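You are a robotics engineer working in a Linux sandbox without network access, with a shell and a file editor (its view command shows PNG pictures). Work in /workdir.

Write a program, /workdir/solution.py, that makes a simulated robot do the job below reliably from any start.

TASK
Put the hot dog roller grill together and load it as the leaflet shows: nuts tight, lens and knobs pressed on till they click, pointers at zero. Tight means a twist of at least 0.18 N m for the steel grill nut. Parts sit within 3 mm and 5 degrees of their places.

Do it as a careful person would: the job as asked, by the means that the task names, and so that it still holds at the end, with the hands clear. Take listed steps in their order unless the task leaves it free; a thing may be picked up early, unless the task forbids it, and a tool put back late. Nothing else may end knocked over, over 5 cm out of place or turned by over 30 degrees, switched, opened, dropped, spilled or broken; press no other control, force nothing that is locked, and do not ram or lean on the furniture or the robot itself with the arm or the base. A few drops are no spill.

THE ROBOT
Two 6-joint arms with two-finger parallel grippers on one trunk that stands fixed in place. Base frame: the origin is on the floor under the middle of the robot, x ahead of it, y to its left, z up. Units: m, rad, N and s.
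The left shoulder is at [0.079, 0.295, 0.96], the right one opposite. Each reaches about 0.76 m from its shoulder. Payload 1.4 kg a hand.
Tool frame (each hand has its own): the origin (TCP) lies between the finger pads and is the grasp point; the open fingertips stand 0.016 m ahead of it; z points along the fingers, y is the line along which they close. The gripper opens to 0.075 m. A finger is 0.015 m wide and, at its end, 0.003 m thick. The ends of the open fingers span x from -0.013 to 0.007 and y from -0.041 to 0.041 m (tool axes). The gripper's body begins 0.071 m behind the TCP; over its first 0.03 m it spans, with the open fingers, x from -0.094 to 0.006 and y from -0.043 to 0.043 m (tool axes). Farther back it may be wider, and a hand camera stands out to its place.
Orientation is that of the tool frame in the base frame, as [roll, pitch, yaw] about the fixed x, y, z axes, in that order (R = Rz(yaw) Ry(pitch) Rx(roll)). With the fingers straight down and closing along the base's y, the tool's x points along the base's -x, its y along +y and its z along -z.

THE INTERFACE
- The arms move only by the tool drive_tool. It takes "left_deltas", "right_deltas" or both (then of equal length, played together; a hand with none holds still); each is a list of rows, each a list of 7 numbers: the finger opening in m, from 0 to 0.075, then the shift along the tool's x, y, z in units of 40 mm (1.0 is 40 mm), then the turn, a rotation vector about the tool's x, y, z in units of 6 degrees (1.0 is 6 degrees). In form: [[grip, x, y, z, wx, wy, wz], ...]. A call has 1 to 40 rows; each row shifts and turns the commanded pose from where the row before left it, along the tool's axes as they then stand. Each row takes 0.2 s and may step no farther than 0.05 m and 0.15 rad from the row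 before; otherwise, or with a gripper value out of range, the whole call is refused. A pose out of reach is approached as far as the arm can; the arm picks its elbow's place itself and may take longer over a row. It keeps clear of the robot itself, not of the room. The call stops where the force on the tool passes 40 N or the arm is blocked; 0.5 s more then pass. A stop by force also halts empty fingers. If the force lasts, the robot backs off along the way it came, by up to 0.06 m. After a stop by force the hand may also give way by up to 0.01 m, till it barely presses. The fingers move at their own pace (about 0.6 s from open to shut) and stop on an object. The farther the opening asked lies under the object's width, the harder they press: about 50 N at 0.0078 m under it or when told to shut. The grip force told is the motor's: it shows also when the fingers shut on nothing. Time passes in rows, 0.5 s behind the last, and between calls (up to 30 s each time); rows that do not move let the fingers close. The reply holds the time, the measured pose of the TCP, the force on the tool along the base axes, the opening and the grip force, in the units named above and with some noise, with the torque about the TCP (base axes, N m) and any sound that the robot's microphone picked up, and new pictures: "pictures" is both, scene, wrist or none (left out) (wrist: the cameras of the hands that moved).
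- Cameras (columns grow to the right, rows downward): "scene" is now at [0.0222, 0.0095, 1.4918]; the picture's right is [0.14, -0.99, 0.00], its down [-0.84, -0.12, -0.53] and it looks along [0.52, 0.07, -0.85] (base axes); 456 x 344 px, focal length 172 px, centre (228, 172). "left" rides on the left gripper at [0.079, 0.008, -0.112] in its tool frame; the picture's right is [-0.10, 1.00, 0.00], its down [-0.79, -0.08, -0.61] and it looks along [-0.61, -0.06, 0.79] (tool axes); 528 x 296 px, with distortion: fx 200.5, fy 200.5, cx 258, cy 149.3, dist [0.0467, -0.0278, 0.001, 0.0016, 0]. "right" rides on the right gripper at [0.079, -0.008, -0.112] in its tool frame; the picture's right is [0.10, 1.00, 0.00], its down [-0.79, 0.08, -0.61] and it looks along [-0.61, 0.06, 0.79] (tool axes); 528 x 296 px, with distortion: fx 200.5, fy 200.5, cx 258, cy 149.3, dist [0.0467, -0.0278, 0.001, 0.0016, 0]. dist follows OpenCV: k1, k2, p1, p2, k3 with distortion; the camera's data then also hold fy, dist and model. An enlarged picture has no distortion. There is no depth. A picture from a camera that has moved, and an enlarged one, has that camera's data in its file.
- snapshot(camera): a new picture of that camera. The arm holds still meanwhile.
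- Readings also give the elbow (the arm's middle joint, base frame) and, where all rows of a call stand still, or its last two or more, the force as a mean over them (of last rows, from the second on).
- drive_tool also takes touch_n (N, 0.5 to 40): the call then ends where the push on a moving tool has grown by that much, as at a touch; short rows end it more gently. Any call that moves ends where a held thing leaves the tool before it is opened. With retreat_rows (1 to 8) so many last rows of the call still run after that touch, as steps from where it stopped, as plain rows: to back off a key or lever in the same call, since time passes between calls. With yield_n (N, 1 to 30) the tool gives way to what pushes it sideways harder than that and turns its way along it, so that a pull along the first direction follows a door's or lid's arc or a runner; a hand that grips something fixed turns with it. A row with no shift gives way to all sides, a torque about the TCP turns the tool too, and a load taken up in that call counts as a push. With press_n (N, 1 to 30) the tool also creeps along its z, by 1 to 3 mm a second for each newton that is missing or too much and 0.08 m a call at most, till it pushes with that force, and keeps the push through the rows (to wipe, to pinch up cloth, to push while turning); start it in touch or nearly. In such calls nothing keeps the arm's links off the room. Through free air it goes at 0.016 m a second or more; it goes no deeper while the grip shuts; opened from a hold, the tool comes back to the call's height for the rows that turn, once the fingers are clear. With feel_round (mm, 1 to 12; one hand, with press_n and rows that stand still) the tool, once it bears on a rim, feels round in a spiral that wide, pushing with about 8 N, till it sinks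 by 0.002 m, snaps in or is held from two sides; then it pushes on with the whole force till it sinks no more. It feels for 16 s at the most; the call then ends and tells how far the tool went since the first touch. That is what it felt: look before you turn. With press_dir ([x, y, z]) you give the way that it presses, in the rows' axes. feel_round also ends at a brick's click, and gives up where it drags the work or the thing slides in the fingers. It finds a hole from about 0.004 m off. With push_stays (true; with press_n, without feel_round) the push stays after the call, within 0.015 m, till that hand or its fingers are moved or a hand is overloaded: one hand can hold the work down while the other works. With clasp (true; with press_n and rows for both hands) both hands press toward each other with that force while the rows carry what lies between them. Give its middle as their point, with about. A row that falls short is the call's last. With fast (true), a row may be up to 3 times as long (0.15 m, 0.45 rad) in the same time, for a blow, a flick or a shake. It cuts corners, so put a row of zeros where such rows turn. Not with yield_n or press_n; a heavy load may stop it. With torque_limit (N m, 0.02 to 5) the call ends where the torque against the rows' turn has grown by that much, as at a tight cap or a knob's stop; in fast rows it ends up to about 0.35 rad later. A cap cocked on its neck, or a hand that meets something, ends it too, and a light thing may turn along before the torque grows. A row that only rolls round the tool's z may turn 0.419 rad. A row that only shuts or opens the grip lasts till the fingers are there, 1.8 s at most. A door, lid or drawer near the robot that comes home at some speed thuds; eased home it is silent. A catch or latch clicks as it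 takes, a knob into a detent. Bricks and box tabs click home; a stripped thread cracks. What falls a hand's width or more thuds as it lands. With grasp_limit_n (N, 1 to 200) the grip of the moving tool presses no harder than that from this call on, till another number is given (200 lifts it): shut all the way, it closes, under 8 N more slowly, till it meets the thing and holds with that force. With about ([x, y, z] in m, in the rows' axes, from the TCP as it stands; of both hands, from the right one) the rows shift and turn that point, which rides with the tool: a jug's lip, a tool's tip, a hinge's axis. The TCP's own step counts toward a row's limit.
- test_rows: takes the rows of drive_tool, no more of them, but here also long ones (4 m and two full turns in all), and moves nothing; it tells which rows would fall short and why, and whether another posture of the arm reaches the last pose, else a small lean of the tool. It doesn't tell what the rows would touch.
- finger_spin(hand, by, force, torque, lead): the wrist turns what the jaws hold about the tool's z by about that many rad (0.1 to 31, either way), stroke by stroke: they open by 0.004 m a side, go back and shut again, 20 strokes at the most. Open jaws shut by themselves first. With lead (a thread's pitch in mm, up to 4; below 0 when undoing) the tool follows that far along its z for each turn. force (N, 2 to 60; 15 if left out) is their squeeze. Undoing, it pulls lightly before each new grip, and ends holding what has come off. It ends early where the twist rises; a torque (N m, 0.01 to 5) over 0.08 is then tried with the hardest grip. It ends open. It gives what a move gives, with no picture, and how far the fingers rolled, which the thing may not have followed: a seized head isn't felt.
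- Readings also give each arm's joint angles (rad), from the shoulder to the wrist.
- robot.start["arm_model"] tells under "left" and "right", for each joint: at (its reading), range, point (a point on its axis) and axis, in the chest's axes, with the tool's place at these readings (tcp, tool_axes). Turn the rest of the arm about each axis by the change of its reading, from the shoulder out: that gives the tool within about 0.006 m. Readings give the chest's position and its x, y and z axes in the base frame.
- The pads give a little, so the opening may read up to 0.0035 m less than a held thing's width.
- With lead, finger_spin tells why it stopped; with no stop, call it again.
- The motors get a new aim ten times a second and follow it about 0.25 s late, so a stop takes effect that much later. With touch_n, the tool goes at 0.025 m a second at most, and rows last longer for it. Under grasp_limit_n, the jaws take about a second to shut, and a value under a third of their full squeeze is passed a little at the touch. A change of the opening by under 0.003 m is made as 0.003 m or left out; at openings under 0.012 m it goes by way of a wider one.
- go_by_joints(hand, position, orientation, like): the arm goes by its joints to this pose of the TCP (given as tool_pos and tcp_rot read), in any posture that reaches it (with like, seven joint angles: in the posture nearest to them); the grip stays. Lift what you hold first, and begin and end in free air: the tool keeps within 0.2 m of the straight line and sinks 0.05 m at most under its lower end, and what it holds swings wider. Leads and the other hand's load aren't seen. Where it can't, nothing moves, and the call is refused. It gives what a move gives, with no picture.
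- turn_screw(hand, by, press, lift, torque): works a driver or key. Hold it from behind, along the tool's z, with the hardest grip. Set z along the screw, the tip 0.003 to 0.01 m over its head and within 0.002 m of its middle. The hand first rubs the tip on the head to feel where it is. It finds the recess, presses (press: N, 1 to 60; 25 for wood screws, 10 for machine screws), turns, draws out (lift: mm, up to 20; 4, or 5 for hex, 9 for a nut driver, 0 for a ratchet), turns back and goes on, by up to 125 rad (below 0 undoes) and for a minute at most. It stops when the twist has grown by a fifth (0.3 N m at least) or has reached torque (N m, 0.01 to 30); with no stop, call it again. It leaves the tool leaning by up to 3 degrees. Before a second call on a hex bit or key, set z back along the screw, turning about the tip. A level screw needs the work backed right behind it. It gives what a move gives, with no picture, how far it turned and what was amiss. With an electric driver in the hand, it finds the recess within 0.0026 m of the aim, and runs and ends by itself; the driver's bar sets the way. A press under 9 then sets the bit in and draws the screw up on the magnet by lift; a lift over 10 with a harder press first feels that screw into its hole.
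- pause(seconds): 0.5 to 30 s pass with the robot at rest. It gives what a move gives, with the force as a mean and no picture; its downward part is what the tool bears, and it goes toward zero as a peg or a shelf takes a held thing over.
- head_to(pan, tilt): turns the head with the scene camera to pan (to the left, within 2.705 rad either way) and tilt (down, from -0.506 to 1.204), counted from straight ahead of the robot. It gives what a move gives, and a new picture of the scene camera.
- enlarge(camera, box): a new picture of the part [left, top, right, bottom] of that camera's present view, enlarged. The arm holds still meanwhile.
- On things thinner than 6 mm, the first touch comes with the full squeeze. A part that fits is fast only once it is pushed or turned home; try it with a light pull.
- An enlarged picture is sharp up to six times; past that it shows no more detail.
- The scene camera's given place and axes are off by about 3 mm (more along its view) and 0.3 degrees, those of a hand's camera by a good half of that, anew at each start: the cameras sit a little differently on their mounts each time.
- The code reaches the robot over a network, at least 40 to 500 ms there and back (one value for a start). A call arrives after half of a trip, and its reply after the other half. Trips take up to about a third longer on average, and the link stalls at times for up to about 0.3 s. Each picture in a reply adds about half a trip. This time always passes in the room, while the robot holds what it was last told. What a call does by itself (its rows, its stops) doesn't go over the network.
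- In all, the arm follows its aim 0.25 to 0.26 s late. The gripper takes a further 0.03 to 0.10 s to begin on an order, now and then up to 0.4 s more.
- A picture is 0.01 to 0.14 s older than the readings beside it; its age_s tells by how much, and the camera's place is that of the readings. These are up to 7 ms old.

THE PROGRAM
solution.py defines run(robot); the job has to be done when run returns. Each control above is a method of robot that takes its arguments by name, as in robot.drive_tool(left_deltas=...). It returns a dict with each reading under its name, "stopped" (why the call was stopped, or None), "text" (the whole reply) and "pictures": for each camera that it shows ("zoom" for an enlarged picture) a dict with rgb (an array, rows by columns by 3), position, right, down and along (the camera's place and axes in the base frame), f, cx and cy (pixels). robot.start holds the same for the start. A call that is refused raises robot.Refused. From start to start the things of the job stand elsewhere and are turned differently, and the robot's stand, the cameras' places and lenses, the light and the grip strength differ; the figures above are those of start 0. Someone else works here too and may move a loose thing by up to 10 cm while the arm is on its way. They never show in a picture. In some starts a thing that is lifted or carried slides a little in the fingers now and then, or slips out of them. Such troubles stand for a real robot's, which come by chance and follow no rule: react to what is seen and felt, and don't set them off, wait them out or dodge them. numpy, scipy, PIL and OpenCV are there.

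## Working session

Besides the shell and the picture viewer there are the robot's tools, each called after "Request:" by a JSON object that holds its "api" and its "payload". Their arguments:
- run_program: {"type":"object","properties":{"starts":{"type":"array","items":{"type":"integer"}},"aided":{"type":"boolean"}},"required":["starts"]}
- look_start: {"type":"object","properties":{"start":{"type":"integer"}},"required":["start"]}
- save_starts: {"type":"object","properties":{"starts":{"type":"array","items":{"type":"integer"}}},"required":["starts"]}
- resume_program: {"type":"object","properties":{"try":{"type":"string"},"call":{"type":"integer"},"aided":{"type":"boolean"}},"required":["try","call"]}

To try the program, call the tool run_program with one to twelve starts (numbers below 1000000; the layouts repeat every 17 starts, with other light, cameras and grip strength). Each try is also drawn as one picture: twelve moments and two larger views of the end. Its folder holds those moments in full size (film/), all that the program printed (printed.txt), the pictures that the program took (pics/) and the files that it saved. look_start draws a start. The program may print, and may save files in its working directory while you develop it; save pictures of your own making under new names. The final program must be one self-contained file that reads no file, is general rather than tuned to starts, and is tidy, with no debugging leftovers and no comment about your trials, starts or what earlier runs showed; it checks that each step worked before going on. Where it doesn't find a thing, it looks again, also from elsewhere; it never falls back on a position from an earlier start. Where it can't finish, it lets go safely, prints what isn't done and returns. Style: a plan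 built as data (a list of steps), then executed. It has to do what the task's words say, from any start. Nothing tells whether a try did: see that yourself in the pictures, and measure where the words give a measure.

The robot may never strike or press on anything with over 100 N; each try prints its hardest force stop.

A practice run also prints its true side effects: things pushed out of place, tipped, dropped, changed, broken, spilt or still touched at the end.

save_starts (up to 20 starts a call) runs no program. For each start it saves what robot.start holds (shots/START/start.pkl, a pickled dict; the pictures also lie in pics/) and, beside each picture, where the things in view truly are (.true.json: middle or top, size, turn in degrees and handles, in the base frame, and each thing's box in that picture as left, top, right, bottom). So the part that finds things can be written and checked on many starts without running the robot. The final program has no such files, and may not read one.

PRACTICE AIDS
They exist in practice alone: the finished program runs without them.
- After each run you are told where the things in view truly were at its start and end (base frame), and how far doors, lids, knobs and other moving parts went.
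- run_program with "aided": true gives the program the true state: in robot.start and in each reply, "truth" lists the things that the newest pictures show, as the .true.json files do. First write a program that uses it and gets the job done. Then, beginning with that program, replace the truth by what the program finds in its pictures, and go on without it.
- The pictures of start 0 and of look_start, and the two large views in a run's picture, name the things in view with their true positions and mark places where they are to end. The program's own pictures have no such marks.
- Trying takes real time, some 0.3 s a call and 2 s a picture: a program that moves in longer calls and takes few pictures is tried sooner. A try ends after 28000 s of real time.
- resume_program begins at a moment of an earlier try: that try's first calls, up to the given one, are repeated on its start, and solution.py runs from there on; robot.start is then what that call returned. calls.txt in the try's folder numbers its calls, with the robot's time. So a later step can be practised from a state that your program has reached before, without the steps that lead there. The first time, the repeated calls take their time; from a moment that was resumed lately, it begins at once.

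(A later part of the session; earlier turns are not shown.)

View /workdir/v/a.png

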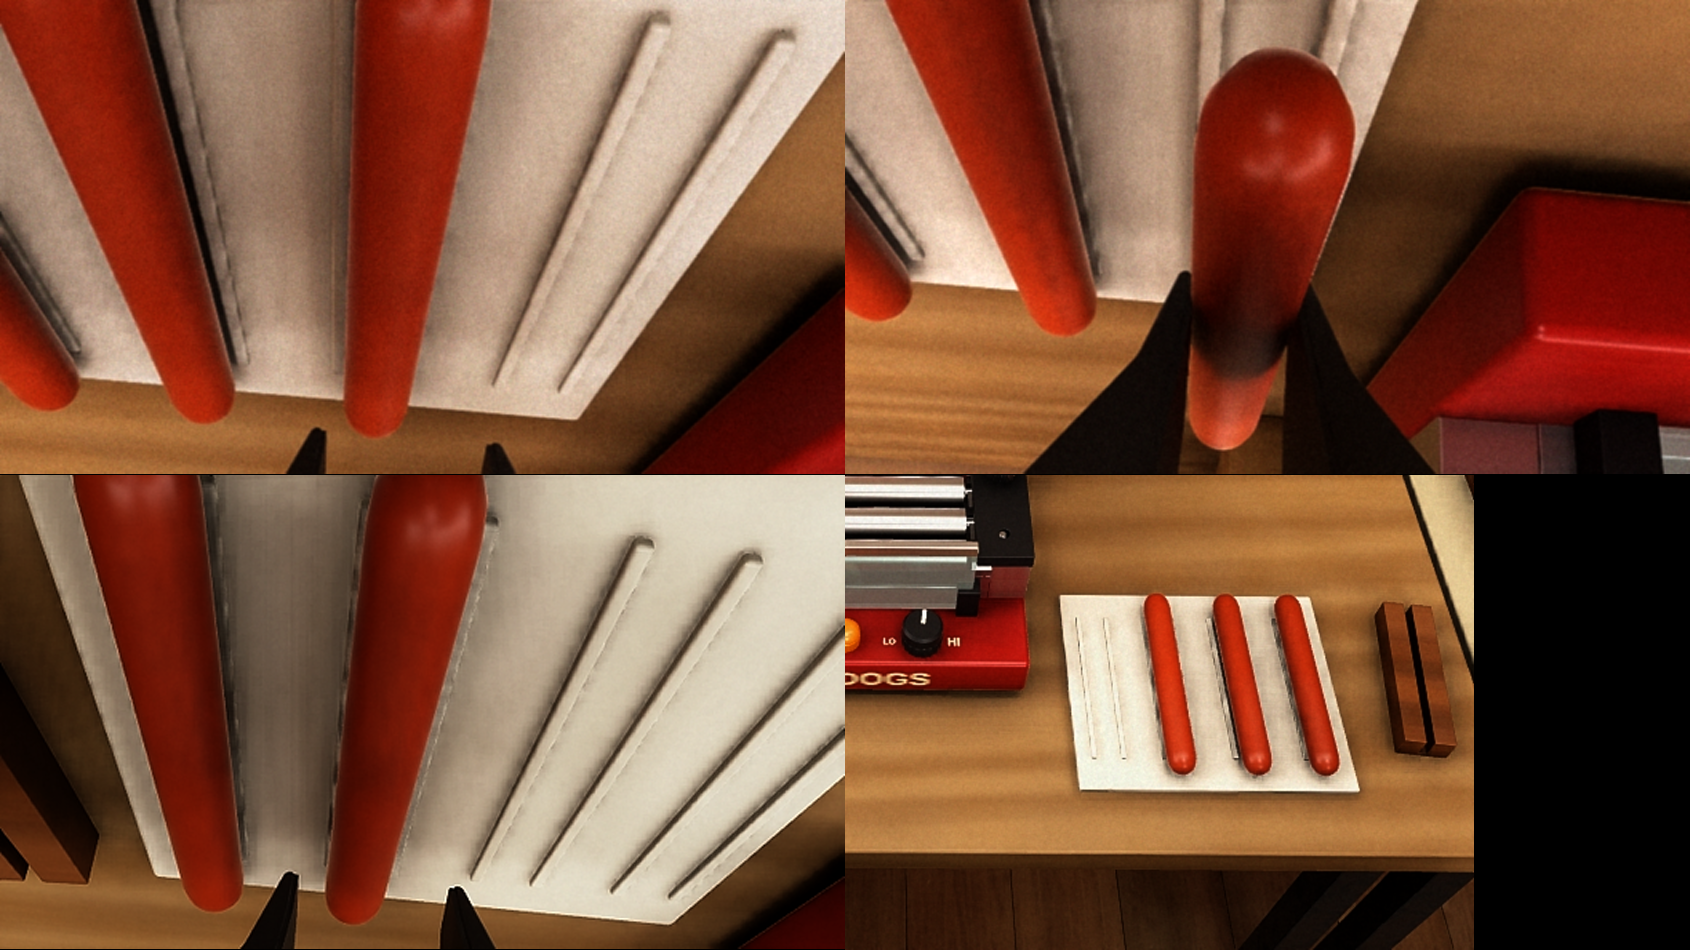

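```bash
cd /workdir && awk '/== STEP drip/{f=1} /== STEP roller 1/{exit} f{print}' runs/019_start19/trace.txt | grep -v "fingers\|SEE . grill\|jaws" | cut -c1-172 | head -75
```

```text
#16 == STEP drip pan t 26 cpu 28
#17  swing l q [-4 -8 110 52 90 -0] miss [-1.9 -0.8 -2.9 -0.0 0.6 0.2] t 62
#21  swing l q [7 -15 145 15 98 -51] miss [-0.2 0.3 -0.1 0.4 -0.2 -0.5] t 68
#23  swing l q [-11 1 120 38 89 53] miss [1.2 -0.1 -0.2 -0.4 0.2 0.3] t 74
#24 >> pull drip pan left cost 14.0 tilt 45 push 0 [137.7 -322.2 0.2] yaw 36.1 way [-78 -8 0] to [78.9 -297.8 0.4] yaw 23.7
#25  swing l q [12 69 52 21 108 78] miss [0.8 -0.3 -2.8 0.3 -0.0 0.0] t 85
#26 SEE l pan ok share 0.63 n 219 off [5.4 2.3 7.6 -0.1 -0.8 0.6] sd [0.93 0.26 0.50 0.18 0.16 0.20] tool [-3.7 -0.6 -6.6 0.0 0.6 -0.2] 0.4s
#27   mv l way [19 -6 -16] miss [2.3 -2.8 1.6 0.0 -1.1 0.1] lead [0 0 0] F [-1.7 1.7 0.1] M [0.00 0.00 -0.02] w 0.0
#28   mv l way [2 -3 2] miss [-2.6 -0.0 -3.4 0.1 0.6 -0.1] lead [2 -2 1] F [4.1 -1.2 -1.1] M [0.02 0.00 0.00] w 0.0
#29   mv l way [-3 -0 -3] miss [-0.2 -0.5 0.5 -0.0 -0.1 -0.1] lead [-0 -2 -1] F [-4.0 1.7 1.6] M [-0.01 -0.04 0.00] w 0.0
#30   mv l way [9 -5 -12] miss [2.2 -0.8 3.6 -0.2 -0.8 -0.1] lead [-0 -2 -1] F [-1.6 0.0 0.1] M [-0.01 0.04 0.00] w 0.0
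#31   mv l way [2 -1 4] miss [9.5 -2.5 23.8 -0.7 -2.9 -0.0] lead [1 -3 1] F [0.1 0.7 0.3] M [-0.01 0.01 0.01] w 0.0
#32   mv l way [-16 -5 24] miss [-12.5 1.8 -18.1 0.9 2.4 -0.0] lead [8 -4 10] F [0.7 -0.3 -0.2] M [0.00 0.00 -0.04] w 0.0 push [0.0 0.0 0.0]
#33   mv l way [-39 -1 -18] miss [-17.0 -1.1 -20.8 1.7 5.3 -1.5] lead [2 -3 4] F [1.5 -0.5 0.4] M [0.03 -0.06 0.05] w 0.0 push [0.0 0.0 0.0]
#34   mv l way [-43 -4 -21] miss [3.2 0.4 5.0 0.4 0.7 -0.1] lead [-4 -4 -2] F [0.0 -0.8 1.0] M [0.00 0.03 -0.01] w 0.0 push [0.0 0.0 0.0]
#35   mv l way [3 0 5] miss [3.7 0.3 4.6 0.4 0.7 -0.1] lead [-2 -4 0] F [-1.5 0.5 -0.3] M [0.01 0.00 0.03] w 0.0
#37   mv l way [4 0 30] miss [1.1 -0.7 4.8 -0.0 -0.2 -0.1] lead [0 0 0] F [0.3 -0.2 -1.5] M [-0.02 -0.03 0.00] w 0.0
#37 >> find_again drip pan [78.9 -297.8 0.4] yaw 23.7
#38  swing l q [-57 -17 114 80 90 0] miss [-0.7 -1.5 -0.8 -0.4 0.1 -0.4] t 109
#40 << sight drip pan [137.2 -322.7 0.3] yaw 36.2
#40 << pull [78.9 -297.8 0.4] yaw 23.7
#40 >> pull drip pan left cost 15.0 tilt 40 push 0 [137.2 -322.7 0.3] yaw 36.2 way [-71 31 0] to [101.7 -291.5 0.4] yaw 14.0
#41  swing l q [11 70 51 27 75 -112] miss [0.8 -4.8 -2.2 -0.4 -0.7 -0.6] t 127
#42 SEE l pan ok share 0.63 n 163 off [6.2 0.5 3.1 0.1 -0.2 -1.1] sd [0.31 0.78 0.81 0.39 0.26 0.24] tool [-1.7 -0.4 -2.5 -0.0 0.3 0.0] 0.3s
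#43   mv l way [18 -14 -18] miss [0.9 -4.2 -0.2 -0.4 -0.7 -0.6] lead [0 0 0] F [-2.6 -0.2 -0.1] M [0.01 -0.01 0.03] w 0.0
#44   mv l way [1 -4 -0] miss [-0.4 -2.0 -0.1 0.0 0.2 -0.2] lead [1 -3 -0] F [-0.2 0.2 -0.5] M [0.02 0.03 -0.02] w 0.0
#45   mv l way [-0 -2 -0] miss [-0.2 0.0 -0.0 0.2 0.2 0.0] lead [0 -4 -0] F [-2.6 0.6 0.3] M [0.00 0.00 0.06] w 0.0
#46   mv l way [8 -6 -12] miss [8.8 -0.4 20.1 -0.3 -2.3 0.4] lead [0 -4 -0] F [-0.3 0.8 0.7] M [-0.01 0.00 0.02] w 0.0
#47 STOPPED stopped in row 1 (left hand): the arm was blocked; the commanded pose is now the measured one
#47 !! drip pan: stopped in row 1 (left hand): the arm was blocked; the commanded pose is now the measured one
#47 >> recover {'keep_hold': True}
#50 STOPPED stopped in row 5 (left hand): the arm was blocked; the commanded pose is now the measured one
#50 >> pull drip pan left cost 20.5 tilt 50 push 0 [140.2 -325.7 0.3] yaw 35.1 way [-58 -5 0] to [98.6 -308.4 0.4] yaw 25.7
#51  swing l q [12 69 59 12 110 76] miss [10.0 -2.3 17.2 -0.1 -3.1 0.3] t 155
#52 SEE l pan ok share 0.74 n 186 off [1.1 2.3 0.5 -0.2 -0.3 1.7] sd [0.99 0.27 0.36 0.14 0.12 0.21] tool [-0.5 -0.6 -0.3 0.1 0.1 -0.1] 0.4s
#53   mv l way [25 -11 -0] miss [7.9 -3.3 17.5 -0.4 -2.6 0.1] lead [0 0 0] F [-2.7 0.8 0.4] M [-0.02 -0.04 0.00] w 0.0
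#54   mv l way [8 -3 18] miss [3.4 -0.9 11.5 -0.5 -2.3 -0.1] lead [6 -2 8] F [1.5 -0.1 -1.5] M [0.01 0.05 0.03] w 0.0
#55   mv l way [3 -1 12] miss [2.3 -0.1 10.1 -0.4 -2.6 -0.0] lead [8 -3 15] F [-3.7 0.9 1.0] M [0.01 -0.03 0.00] w 0.0
#56   mv l way [12 -5 -2] miss [4.1 -1.6 15.0 -0.3 -3.2 -0.0] lead [9 -3 15] F [-0.1 0.0 0.7] M [0.00 0.00 0.04] w 0.0
#57   mv l way [4 -2 15] miss [-7.0 1.3 -0.1 0.6 0.1 0.0] lead [12 -4 15] F [3.1 -0.3 -1.2] M [0.04 0.05 0.02] w 0.0
#58   mv l way [-26 -0 -0] miss [-24.2 2.7 -36.4 2.9 7.2 -0.9] lead [8 -3 15] F [1.3 -0.6 1.7] M [-0.02 -0.06 -0.02] w 0.0 push [0.0 0.0 0.0]
#59   mv l way [-44 1 -36] miss [1.4 -2.0 5.8 0.5 0.7 -0.6] lead [2 -2 9] F [2.4 -0.7 0.7] M [0.01 0.01 0.00] w 0.0 push [0.0 0.0 0.0]
#60   mv l way [-18 -4 6] miss [2.0 -0.3 5.9 0.4 -0.1 -0.2] lead [2 -3 12] F [1.3 -1.1 -0.6] M [-0.01 0.00 -0.02] w 0.0 push [0.0 0.0 0.0]
#61   mv l way [2 -0 6] miss [3.2 -0.7 5.4 0.2 -0.5 -0.2] lead [3 -3 15] F [-0.1 -0.2 -0.6] M [0.00 -0.04 0.02] w 0.0
#63   mv l way [4 0 30] miss [10.8 -2.0 26.5 -0.7 -3.2 0.1] lead [0 0 0] F [-0.1 0.5 -0.3] M [0.01 -0.01 -0.02] w 0.0
#63 >> find_again drip pan [98.6 -308.4 0.4] yaw 25.7
#64  swing l q [-54 -16 112 82 92 3] miss [-3.9 0.6 -6.8 -0.6 -2.4 -0.2] t 178
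#65 << sight drip pan [150.2 -338.7 0.4] yaw 42.8
#65 << pull [98.6 -308.4 0.4] yaw 25.7
#65 >> pull drip pan left cost 25.1 tilt 55 push 0 [150.2 -338.7 0.4] yaw 42.8 way [-55 17 0] to [121.3 -315.2 0.4] yaw 27.6
#66  swing l q [12 73 55 7 112 75] miss [8.8 -2.9 17.9 -0.4 -2.7 0.1] t 196
#67 SEE l pan ok share 0.81 n 192 off [1.8 1.2 0.7 -0.3 -0.1 -0.2] sd [0.96 0.29 0.30 0.13 0.11 0.26] tool [-0.4 -0.2 -0.6 0.1 0.1 -0.0] 0.4s
#68   mv l way [24 -12 2] miss [5.8 -3.7 14.9 -0.7 -2.3 -0.3] lead [0 0 0] F [-1.2 0.1 0.0] M [0.03 -0.03 -0.03] w 0.0
#69   mv l way [6 -4 15] miss [4.4 -1.6 14.1 -0.3 -2.1 0.1] lead [4 -3 8] F [-2.1 -0.3 0.3] M [0.00 0.01 -0.01] w 0.0
#70   mv l way [4 -2 14] miss [0.7 -0.8 9.6 -0.1 -1.8 -0.2] lead [7 -4 15] F [-0.6 -0.3 -0.2] M [0.01 -0.01 0.03] w 0.0
#71   mv l way [10 -7 -2] miss [4.2 -1.5 9.8 -0.1 -2.0 0.0] lead [8 -4 15] F [-1.4 0.6 0.2] M [0.03 0.01 0.03] w 0.0
#72   mv l way [4 -1 10] miss [10.1 -0.6 30.8 -0.4 -3.4 0.1] lead [11 -5 15] F [2.3 -1.4 -0.8] M [0.02 0.04 0.04] w 0.0
#73   mv l way [-8 5 31] miss [-8.5 5.9 0.3 0.8 0.5 0.3] lead [15 -6 15] F [-0.5 -0.1 0.1] M [-0.01 0.00 0.01] w 0.0 push [0.0 0.0 0.0]
#74   mv l way [-27 12 0] miss [-32.2 10.3 -56.0 3.7 10.4 0.3] lead [11 -3 15] F [4.3 -0.6 2.3] M [0.02 -0.13 0.02] w 0.0 push [0.0 0.0 0.0]
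#75   mv l way [-50 16 -56] miss [-0.3 0.6 5.7 1.3 0.7 0.6] lead [5 2 9] F [2.1 -0.5 -1.3] M [0.00 0.04 -0.01] w 0.0 push [0.0 0.0 0.0]
#76   mv l way [-0 1 6] miss [2.0 -0.1 6.6 1.2 0.3 0.5] lead [5 3 12] F [-0.7 -0.2 1.5] M [-0.01 -0.02 -0.01] w 0.0
#78   mv l way [4 -1 30] miss [9.8 -2.5 26.9 -0.6 -3.0 -0.1] lead [0 0 0] F [1.1 0.2 -0.4] M [0.03 -0.03 0.00] w 0.0
#78 >> find_again drip pan [121.3 -315.2 0.4] yaw 27.6
#79  swing l q [-55 -16 112 82 92 2] miss [-1.9 0.2 -8.1 -0.7 -2.2 -0.2] t 219
#80 << sight drip pan [160.7 -348.8 0.3] yaw 47.5
#80 << pull [121.3 -315.2 0.4] yaw 27.6
#80 >> pull drip pan left cost 37.7 tilt 55 push 0 [160.7 -348.8 0.3] yaw 47.5 way [-55 -18 0] to [114.9 -330.7 0.4] yaw 43.4
#81  swing l q [13 75 56 4 114 107] miss [9.9 -2.1 18.3 -0.4 -3.0 -0.1] t 237
#82 SEE l pan ok share 0.68 n 202 off [2.1 1.3 0.2 -0.3 -0.1 0.0] sd [0.82 0.46 0.35 0.13 0.15 0.28] tool [-0.3 -0.3 -0.2 0.1 0.1 -0.0] 0.4s
#83   mv l way [30 3 5] miss [5.6 -1.4 14.0 -0.4 -1.9 -0.1] lead [0 0 0] F [-3.1 0.5 0.7] M [-0.01 -0.01 0.01] w 0.0
#84   mv l way [6 -1 14] miss [2.7 -1.1 9.6 -0.4 -1.5 -0.1] lead [4 -1 8] F [-1.8 1.0 0.9] M [-0.04 -0.02 0.02] w 0.0
#85   mv l way [3 -1 10] miss [2.7 -0.3 10.1 -0.2 -1.8 0.0] lead [6 -2 15] F [1.9 -0.7 0.0] M [0.02 -0.01 0.01] w 0.0
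#86   mv l way [15 3 1] miss [6.4 1.4 14.0 -0.1 -2.2 0.3] lead [8 -2 15] F [0.0 -0.5 -0.4] M [0.01 0.03 0.05] w 0.0
#87   mv l way [6 1 14] miss [18.0 -2.9 50.2 -0.8 -5.6 0.0] lead [12 -1 15] F [1.3 0.3 -2.3] M [0.01 -0.02 -0.01] w 0.0
#88   mv l way [-0 -9 50] miss [-10.2 0.2 -3.7 1.1 1.2 -0.2] lead [15 -3 15] F [0.4 -0.1 -0.6] M [0.00 -0.03 -0.04] w 0.0 push [0.0 0.0 0.0]
```

```bash
cd /workdir && cat src/i_scene.py
```

```text
# ---------------------------------------------------------------- the scene

NEIGHBOURS = neighbours_shape()


@dataclass(eq=False)
class Thing:
    kind: Kind
    T: np.ndarray
    doubt: np.ndarray  # covariance of T
    placed: bool = False
    astray: bool = False  # it lies on the grill, but not as it should
    misses: int = 0  # how often a hand has not found it where it seemed to be

    def opening(self):
        """The opening (mm) at which the fingers come down around it."""
        return self.kind.width + (5 if self.astray else 2 * self.kind.play)


class Scene:
    """Where everything is believed to be."""

    def __init__(self, grill, leaflet):
        self.grill, self.leaflet, self.things, self.mistakes = grill, leaflet, [], []
        self.fixtures = [(LEAFLET, leaflet), (NEIGHBOURS, leaflet)]

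    def loose(self, kind):
        """The things of a kind that are still to be placed; one that has gone astray comes before all others."""
        things = [thing for thing in self.things if thing.kind is kind and not thing.placed]
        return [thing for thing in things if thing.astray] or things

    def move_grill(self, T):
        for thing in self.things:
            if thing.placed or thing.astray:
                thing.T = T @ inv(self.grill) @ thing.T
        self.grill = T

    def solids(self, but=()):
        things = [(thing.kind.shape, thing.T) for thing in self.things if thing not in but]
        return [(GRILL, self.grill), *self.fixtures, *things]

    @contextmanager
    def supposing(self, thing, T, *shapes):
        """For a while, the thing lies at T and further shapes are in the way."""
        before = thing.T, self.fixtures
        thing.T, self.fixtures = T, self.fixtures + [(shape, np.eye(4)) for shape in shapes]
        try:
            yield
        finally:
            thing.T, self.fixtures = before

    def gap(self, points, most, but=()):
        """For each set of points, its least distance from the table and from all that stands on it."""
        flat = points.reshape(-1, 3)
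        gaps = np.minimum(flat[:, 2] - TABLE_Z + MM, most)
        for shape, T in self.solids(but):
            corners = apply(T, np.concatenate(shape.corners))
            near = np.flatnonzero(flat[:, 2] < corners[:, 2].max() + most)
            gaps[near] = np.minimum(gaps[near], shape.gap(apply(inv(T), flat[near]), most))
        return gaps.reshape(points.shape[:-1]).min(axis=-1, initial=most)

    def room(self, thing, poses, most):
        """The room beside a thing at each of many poses on the table."""
        return self.gap(apply(shifted(poses, most * EZ), thing.kind.shape.surface()), most, [thing])

    def clearance(self, arm, q, opening, most=0.008, but=()):
        """The room around the arm and what it holds, at each set of joint readings."""
        elbow, wrist, tool = (arm.base(arm.x) @ T for T in links(arm.side, q + arm.x[arm.JOINTS] + arm.x[arm.PLAY]))
        parts = [(apply(tool, finger_points(opening)), 0), (apply(tool, body_points(opening)), 0.008),
                 (np.linspace(elbow[:, :3, 3], wrist[:, :3, 3], 6, axis=1), 0.045)]
        if arm.held and arm.held not in but:
            parts.append((apply(tool @ arm.in_hand(), arm.held.kind.shape.surface()), 0))
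        return np.min([self.gap(points, most + bulk, [arm.held, *but]) - bulk for points, bulk in parts], axis=0)

    def spots(self, but=()):
        """Points on the table, 3 mm apart, where nothing known stands."""
        x, y = np.arange(-0.338, 0.19, 0.003), np.arange(-0.53, 0.53, 0.003)
        spots = apply(self.leaflet, np.c_[tuple(grid(x, y, [0]))])
        for shape, T in self.solids()[:2]:
            spots = spots[shape.gap(apply(inv(T), spots + 0.02 * EZ), 0.01) > 0.005]
        for T in self.mistakes:
            spots = spots[norm((spots - T[:3, 3])[:, :2]) > 0.008]
        for thing in self.things:
            spots = spots if thing in but else spots[~covered(thing.kind, thing.T, spots)]
        return spots

    def places(self, thing, near):
        """Poses on the table, around a point, at which a thing would lie clear of all else."""
        x, y, yaw = grid(*[np.arange(-0.18, 0.181, 0.015)] * 2, np.arange(0, thing.kind.period or 1, 15) * DEG)
        places = at(x + near[0], y + near[1], TABLE_Z + thing.kind.lying()) @ turn(EZ, yaw)
        places = places[(inv(self.leaflet) @ places)[:, 0, 3] > thing.kind.face[0] * MM - 0.34]
        corners = apply(shifted(places, 0.008 * EZ), np.concatenate(thing.kind.shape.corners)[:8])
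        places = places[self.gap(corners, 0.008, [thing]) > 0.006]
        return places[self.room(thing, places, 0.008) > 0.006]


# ---------------------------------------------------------------- planning

def route(scene, arm, goal):
    """A way in joint space to the goal that draws the arm up and in as far as it needs to stay clear."""
    ends = np.array([arm.q, goal])
    drawn_in = (READY - ends) * (0, 1, 1, 1, 1, 0)
    best = None
    for shares in itertools.product((0, 0.2, 0.45, 0.8), repeat=2):
        if best and sum(shares) > best[0]:
            continue
        path = np.array([ends[0], *(ends + drawn_in * np.array(shares)[:, None]), ends[1]])
        q = np.concatenate([np.linspace(a, b, n, endpoint=False) for a, b, n in zip(path, path[1:], (4, 22, 4))])
        tools = forward(arm.side, np.r_[ends, q])[:, :3, 3]
        wanted = np.minimum(0.035, 0.004 + 0.3 * norm(tools[2:, None] - tools[:2]).min(axis=1))
        short = (wanted - scene.clearance(arm, q, max(arm.opening, arm.width), 0.035)).clip(0)
        cost = sum(shares) + ((short / 0.005) ** 2).sum()
        if not best or cost < best[0]:
            best = cost, path[1:]
    return best[1]


def rate_tools(scene, arm, tools, opening, lift, but=(), least=3, brushing=np.inf):
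    """The cost of bringing the open hand down to each of many poses; infinite out of reach.

    The arm has to have least mm of its range left; brushing is the cost of a finger's touching something.
    """
    flat = tools.reshape(-1, 4, 4)
    q, room = arm.solve(flat)
    room = np.minimum(room, arm.solve(shifted(flat, lift * MM * EZ))[1] + 0.003) / MM
    costs = np.full(len(flat), np.inf)
    rows = np.flatnonzero(room > least)
    for part in np.array_split(rows, len(rows) // 300 + 1) if len(rows) else ():
        clear = scene.clearance(arm, q[part], opening * MM, but=but) / MM
        costs[part] = 0.1 * (6 - clear).clip(0) ** 2 + np.where(clear > 0.3, 0, brushing) + 25 / room[part]
    return costs.reshape(tools.shape[:-2])


def lean(tools):
    """How far (degrees) the line between the fingers is from level."""
    return np.abs(np.arcsin(tools[..., 2, 1].clip(-1, 1))) / DEG


def cheapest(tools, costs):
    """For each hold (the last axis of costs), its best pose of the tool and the cost of that."""
    tools, costs = tools.reshape(-1, *tools.shape[-3:]), costs.reshape(-1, costs.shape[-1])
    best = costs.argmin(axis=0), np.arange(costs.shape[1])
    return tools[best], costs[best]


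def rate_drops(scene, arm, thing, home, holds, **limits):
    """For each hold, the best pose of the tool with the thing at home, and its cost."""
    kind, held = thing.kind, arm.held
    tools = home @ kind.twins[:, None] @ holds
    with scene.supposing(thing, home):
        arm.held = None
        costs = rate_tools(scene, arm, tools, kind.width + 5, kind.entry + 8, **limits)
        arm.held = held
    return cheapest(tools, costs + (lean(tools) / 25) ** 2)


def rate_picks(scene, arm, thing, holds):
    """For each hold, the best pose of the tool on the thing where it lies, and its cost."""
    kind = thing.kind
    pads = pose(p=apply(holds, [(0, 0, 0.01)])[:, 0])
    gripped = thing.T @ kind.twins[:, None, None] @ pads @ kind.twists[:, None] @ inv(pads)
    tools = gripped @ holds
    costs = rate_tools(scene, arm, tools, thing.opening(), 20) + (lean(tools) / 20) ** 2
    costs += (norm(offset(np.eye(4), kind.twists))[:, None] / (15 * DEG)) ** 2
    twisted = np.isfinite(costs) & (norm(offset(np.eye(4), kind.twists)) > DEG)[:, None]
    costs[twisted] += np.where(scene.room(thing, gripped[twisted], 5 * MM) > 0, 0, np.inf)
    return cheapest(tools, costs)


def short_of_middle(holds):
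    """How far each hold lies from the middle of the thing, toward the side from which the hand comes."""
    return np.einsum("ij,ij->i", holds[:, :3, 3], unit(holds[:, :3, 0] * (1, 1, 0)))


def rate_holds(holds):
    """Holds near the middle of a thing and from above are the surer ones."""
    return (short_of_middle(holds) / 0.04) ** 2 + (np.arccos(-holds[:, 2, 2]) / (35 * DEG)) ** 2


@dataclass
class Choice:
    """The holds among which an arm may choose, and what each costs."""
    arm: Arm
    holds: np.ndarray
    costs: np.ndarray

    def best(self, count, outer=False):
        """The cheapest holds; with outer, those that leave room for a second hand come first."""
        order = np.argsort(self.costs - 100 * outer * short_of_middle(self.holds))
        order = order[:min(count, np.isfinite(self.costs).sum())]
        return Choice(self.arm, self.holds[order], self.costs[order])

    def reach(self, kind, poses):
        """For each pose of a thing, the room that is left in the arm's range at the easiest of the holds."""
        return np.array([self.arm.solve(T @ kind.twins[:, None] @ self.holds)[1].max() for T in poses])


@dataclass
class Grasp:
    arm: Arm
    thing: Thing
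    hold: np.ndarray
    tool: np.ndarray
    cost: float


@dataclass
class Relay:
    """One hand takes a thing as it can and brings it to a place, where the next takes it as it should."""
    first: Grasp
    tool: np.ndarray
    second: Choice
    in_air: bool
    cost: float


@dataclass
class Pull:
    """A shut fingertip comes down at the tool pose start and draws a thing along by the shift way, to the pose end."""
    arm: Arm
    thing: Thing
    start: np.ndarray
    way: np.ndarray
    push: float
    end: np.ndarray
    cost: float


def least(plans):
    """The cheapest of the plans that can be carried out, or None."""
    return min([plan for plan in plans if plan and np.isfinite(plan.cost)], key=lambda plan: plan.cost, default=None)


def final_holds(scene, arm, thing, home):
    """The holds with which an arm can put a thing at home."""
    holds = thing.kind.holds
    return Choice(arm, holds, rate_holds(holds) + rate_drops(scene, arm, thing, home, holds)[1]).best(160)


def plan_grasp(scene, thing, choice):
    if not len(choice.holds):
        return None
    tools, costs = rate_picks(scene, choice.arm, thing, choice.holds)
    i = (costs + choice.costs).argmin()
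    return least([Grasp(choice.arm, thing, choice.holds[i], tools[i], costs[i] + choice.costs[i])])


def plan_relay(scene, giver, thing, second, in_air):
    """The best way to set a thing down elsewhere on the table, or to pass it from hand to hand in the air."""
    kind = thing.kind
    if not len(second.holds) or (giver is second.arm if in_air else kind.stand):
        return None
    first = Choice(giver, kind.holds, rate_picks(scene, giver, thing, kind.holds)[1] + rate_holds(kind.holds))
    first, taker = first.best(12 if in_air else 40, in_air), second.best(20, in_air)
    if not len(first.holds):
        return None
    x, y, yaw = grid((0.34, 0.4), (-0.06, 0, 0.06), (-20, 0, 20))
    places = at(x, y, TABLE_Z + 0.18) @ turn(EZ, (90 + yaw) * DEG) if in_air else scene.places(thing, thing.T[:, 3])
    reach = np.minimum(first.reach(kind, places), taker.reach(kind, places))
    order = np.argsort(norm(places[:, :2, 3] - thing.T[:2, 3]) - 15 * np.minimum(reach, 0.03))
    relays = []
    for place in places[order[reach[order] > 0.004][:40]]:
        tools, costs = rate_drops(scene, giver, thing, place, first.holds)
        for i in np.argsort(costs + first.costs)[:4 if in_air else 1]:
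            if np.isfinite(costs[i]):
                hand = [arm_shape(giver.side, inverse(giver.side, tools[i])[0], kind.width * MM)] * in_air
                with scene.supposing(thing, place, *hand):
                    grasp = plan_grasp(scene, thing, taker)
                if grasp:
                    grasp, cost = plan_grasp(scene, thing, Choice(giver, first.holds[[i]], first.costs[[i]])), grasp.cost
                    relays.append(Relay(grasp, tools[i], second, in_air, first.costs[i] + costs[i] + cost))
        if len(relays) > 11:
            break
    return least(relays)


def fingertip_poses(arm, point, tilts, rolls):
    """Poses of the shut hand, tilted away from the shoulder, with its lowest corner on a point; and their costs."""
    side, tilt, roll = grid((-25, 0, 25), tilts, rolls)
    toward = np.arctan2(*(point - shoulder(arm.side))[1::-1])
    tools = turn(EZ, toward + side * DEG) @ FINGERS_DOWN @ turn(EY, -tilt * DEG) @ turn(EZ, roll * DEG)
    corners = apply(tools, finger_points(0)[:20])
    lowest = corners[np.arange(len(tools)), corners[..., 2].argmin(axis=1)]
    return shifted(tools, point - lowest), (tilt / 45) ** 4 + (side / 40) ** 2


def drawn(T, catch, way, radius):
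    """The poses that a thing passes as it slides on the table, caught at a point of its own and drawn along way."""
    poses, step = [T], way / 8
    for _ in range(8):
        r = T[:3, :3] @ catch
        shift = (radius ** 2 * step + (r @ step) * r) / (radius ** 2 + r @ r)
        T = nudged(T, np.r_[shift, np.cross(r, shift) / radius ** 2])
        poses.append(T)
    return np.array(poses)


def ways_to_draw(arm, thing):
    """Where a fingertip comes down, its way, how hard it presses on top (0 at an edge) and the poses that result."""
    kind, radius = thing.kind, 0.62 * np.hypot(*thing.kind.face[:2]) * MM
    for (*catch, x, y), slant, far in itertools.product(kind.catches, (-15, 0, 15), (0.02, 0.035, 0.05, 0.07, 0.1)):
        point, inward = apply(thing.T, catch), thing.T[:3, :3] @ (x, y, 0)
        way = far * apply(turn(EZ, slant * DEG), inward if x or y else unit((shoulder(arm.side) - point) * (1, 1, 0)))
        poses = drawn(thing.T, np.multiply(catch, (1, 1, 0)), way, radius)
        if not (x or y):
            yield point, way, 4, poses
        elif poses[-1, :3, :3] @ (x, y, 0) @ way > np.cos(30 * DEG) * far:
            yield point - 0.01 * unit(way), way + 0.008 * unit(way), 0, poses


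def plan_pull(scene, arm, thing, final):
    """The pull after which a thing is best to take, or else the one that brings it nearest."""
    kind, options, pulls = thing.kind, [], []
    anyhow = Choice(arm, kind.holds, rate_holds(kind.holds) + 10)
    tilted = Choice(arm, kind.holds, np.abs(np.arccos(-kind.holds[:, 2, 2]) - 35 * DEG)).best(30)
    for point, way, push, poses in ways_to_draw(arm, thing):
        reach = [min(choice.reach(kind, poses[-1:])[0], 0.025) for choice in (final, tilted) if len(choice.holds)]
        options.append((10 * norm(way) + 3 * push - np.mean(reach) * 150, point, way, push, poses))
    for cost, point, way, push, poses in sorted(options, key=lambda option: option[0]):
        room = scene.room(thing, poses[1:], 5 * MM).min()
        if room < min(MM, scene.room(thing, poses[:1], 5 * MM)[0]):
            continue
        tools, costs = fingertip_poses(arm, point, np.arange(20, 66, 5), (-90, -60, 0, 60, 90))
        for shift in (0 * way, way):
            costs = costs + rate_tools(scene, arm, shifted(tools, shift), 0, 15, [thing], 1.5) / 4
        if np.isfinite(costs.min()):
            with scene.supposing(thing, poses[-1]):
                grasp = plan_grasp(scene, thing, final) or plan_grasp(scene, thing, anyhow)
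            cost += costs.min() - room / (3 * MM) + (grasp.cost if grasp else 40) / 2
            pulls.append(Pull(arm, thing, tools[costs.argmin()], way, push, poses[-1], cost))
        if len(pulls) == 16:
            break
    return least(pulls)


def plan_fetch(scene, arms, things, home, lenience):
    """The next thing to do to get one of the things into a hand that can put it at home."""
    finals = [final_holds(scene, arm, things[0], home) for arm in arms]
    allowed = min(final.costs.min(initial=np.inf) for final in finals) + lenience
    grasp = least(plan_grasp(scene, thing, final) for thing in things for final in finals)
    if grasp and grasp.cost < allowed + 8:
        return grasp
    if things[0].astray:
        return grasp
    ways = list(itertools.product(things, arms, finals))
    relay = least(plan_relay(scene, arm, thing, final, False) for thing, arm, final in ways)
    if not relay and not grasp:
        relay = least(plan_relay(scene, arm, thing, final, True) for thing, arm, final in ways)
    if relay and relay.cost < allowed + 20:
        return relay
    return least(plan_pull(scene, arm, thing, final) for thing, arm, final in ways if arm is final.arm) or grasp or relay


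def plan_press(scene, arm, thing, top):
    """The pose at which an arm's shut fingertips best press on the top of a thing."""
    tools, costs = fingertip_poses(arm, top, (15, 20, 25), [0])
    costs = costs * 10 + rate_tools(scene, arm, tools, 0, 20, [thing]) + 3 * (not arm.calibrated)
    return Grasp(arm, thing, None, tools[costs.argmin()], costs.min() + norm(arm.tool()[:3, 3] - top))


def plan_strokes(scene, arm, nut):
    """The longest clockwise stroke about a nut's axis that the hand can make, as poses of the tool."""
    tilt, yaw = np.arange(10, 41, 5), np.arange(56, -57, -8)
    toward = np.arctan2(*(nut.T[:3, 3] - shoulder(arm.side))[1::-1]) / DEG
    tools = at(*nut.T[:3, 3]) @ pinch((0, 0, 12), toward + yaw, tilt[:, None], 5)
    able = np.isfinite(rate_tools(scene, arm, tools, 50, 10, [nut], 9))
    runs = [list(run) for row in zip(tools, able) for ok, run in itertools.groupby(zip(*row), lambda p: p[1]) if ok]
    return np.array([tool for tool, _ in max(runs, key=len, default=[])])
```

```bash
cd /workdir && ls && wc -l src/* && cat mk.sh mklib.sh
```

```text
armerr.pkl
armerr.py
armfit.py
armfit2.py
armfit3.py
ba0.py
chk.py
dbg.py
dev.py
exp
feas.py
fitgrill.py
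fitparts.py
gp.pkl
lf.py
lf2.py
lf3.py
lf4.py
lib.py
lib_old.py
mk.sh
mklib.sh
mock.py
mock2.py
mock_more.py
models0.py
models1.py
mont.py
panfit.py
panfit2.py
pano.py
pano2.py
pf.py
pics
pm.sh
rel.py
rep.py
runs
sf.py
shots
solution.py
src
src_ctx3
src_ctx4
src_ctx5
src_ctx6
start0
survey_dev.py
t1.py
t2.py
topview.py
track.py
v
   107 src/a_geom.py
   128 src/b_shape.py
   177 src/c_kit.py
   218 src/d_vision.py
    79 src/e_kinematics.py
   174 src/f_kinds.py
   217 src/g_arm.py
    70 src/h_head.py
   370 src/i_scene.py
   513 src/j_job.py
    46 src/k_plan.py
    43 src/kin0.py
  2142 total
sh mklib.sh; cat lib.py exp/rec.py exp/common.py exp/$1.py > solution.py; python3 -c "import ast;ast.parse(open('solution.py').read())"
cat src/[a-y]_*.py > lib.py
```

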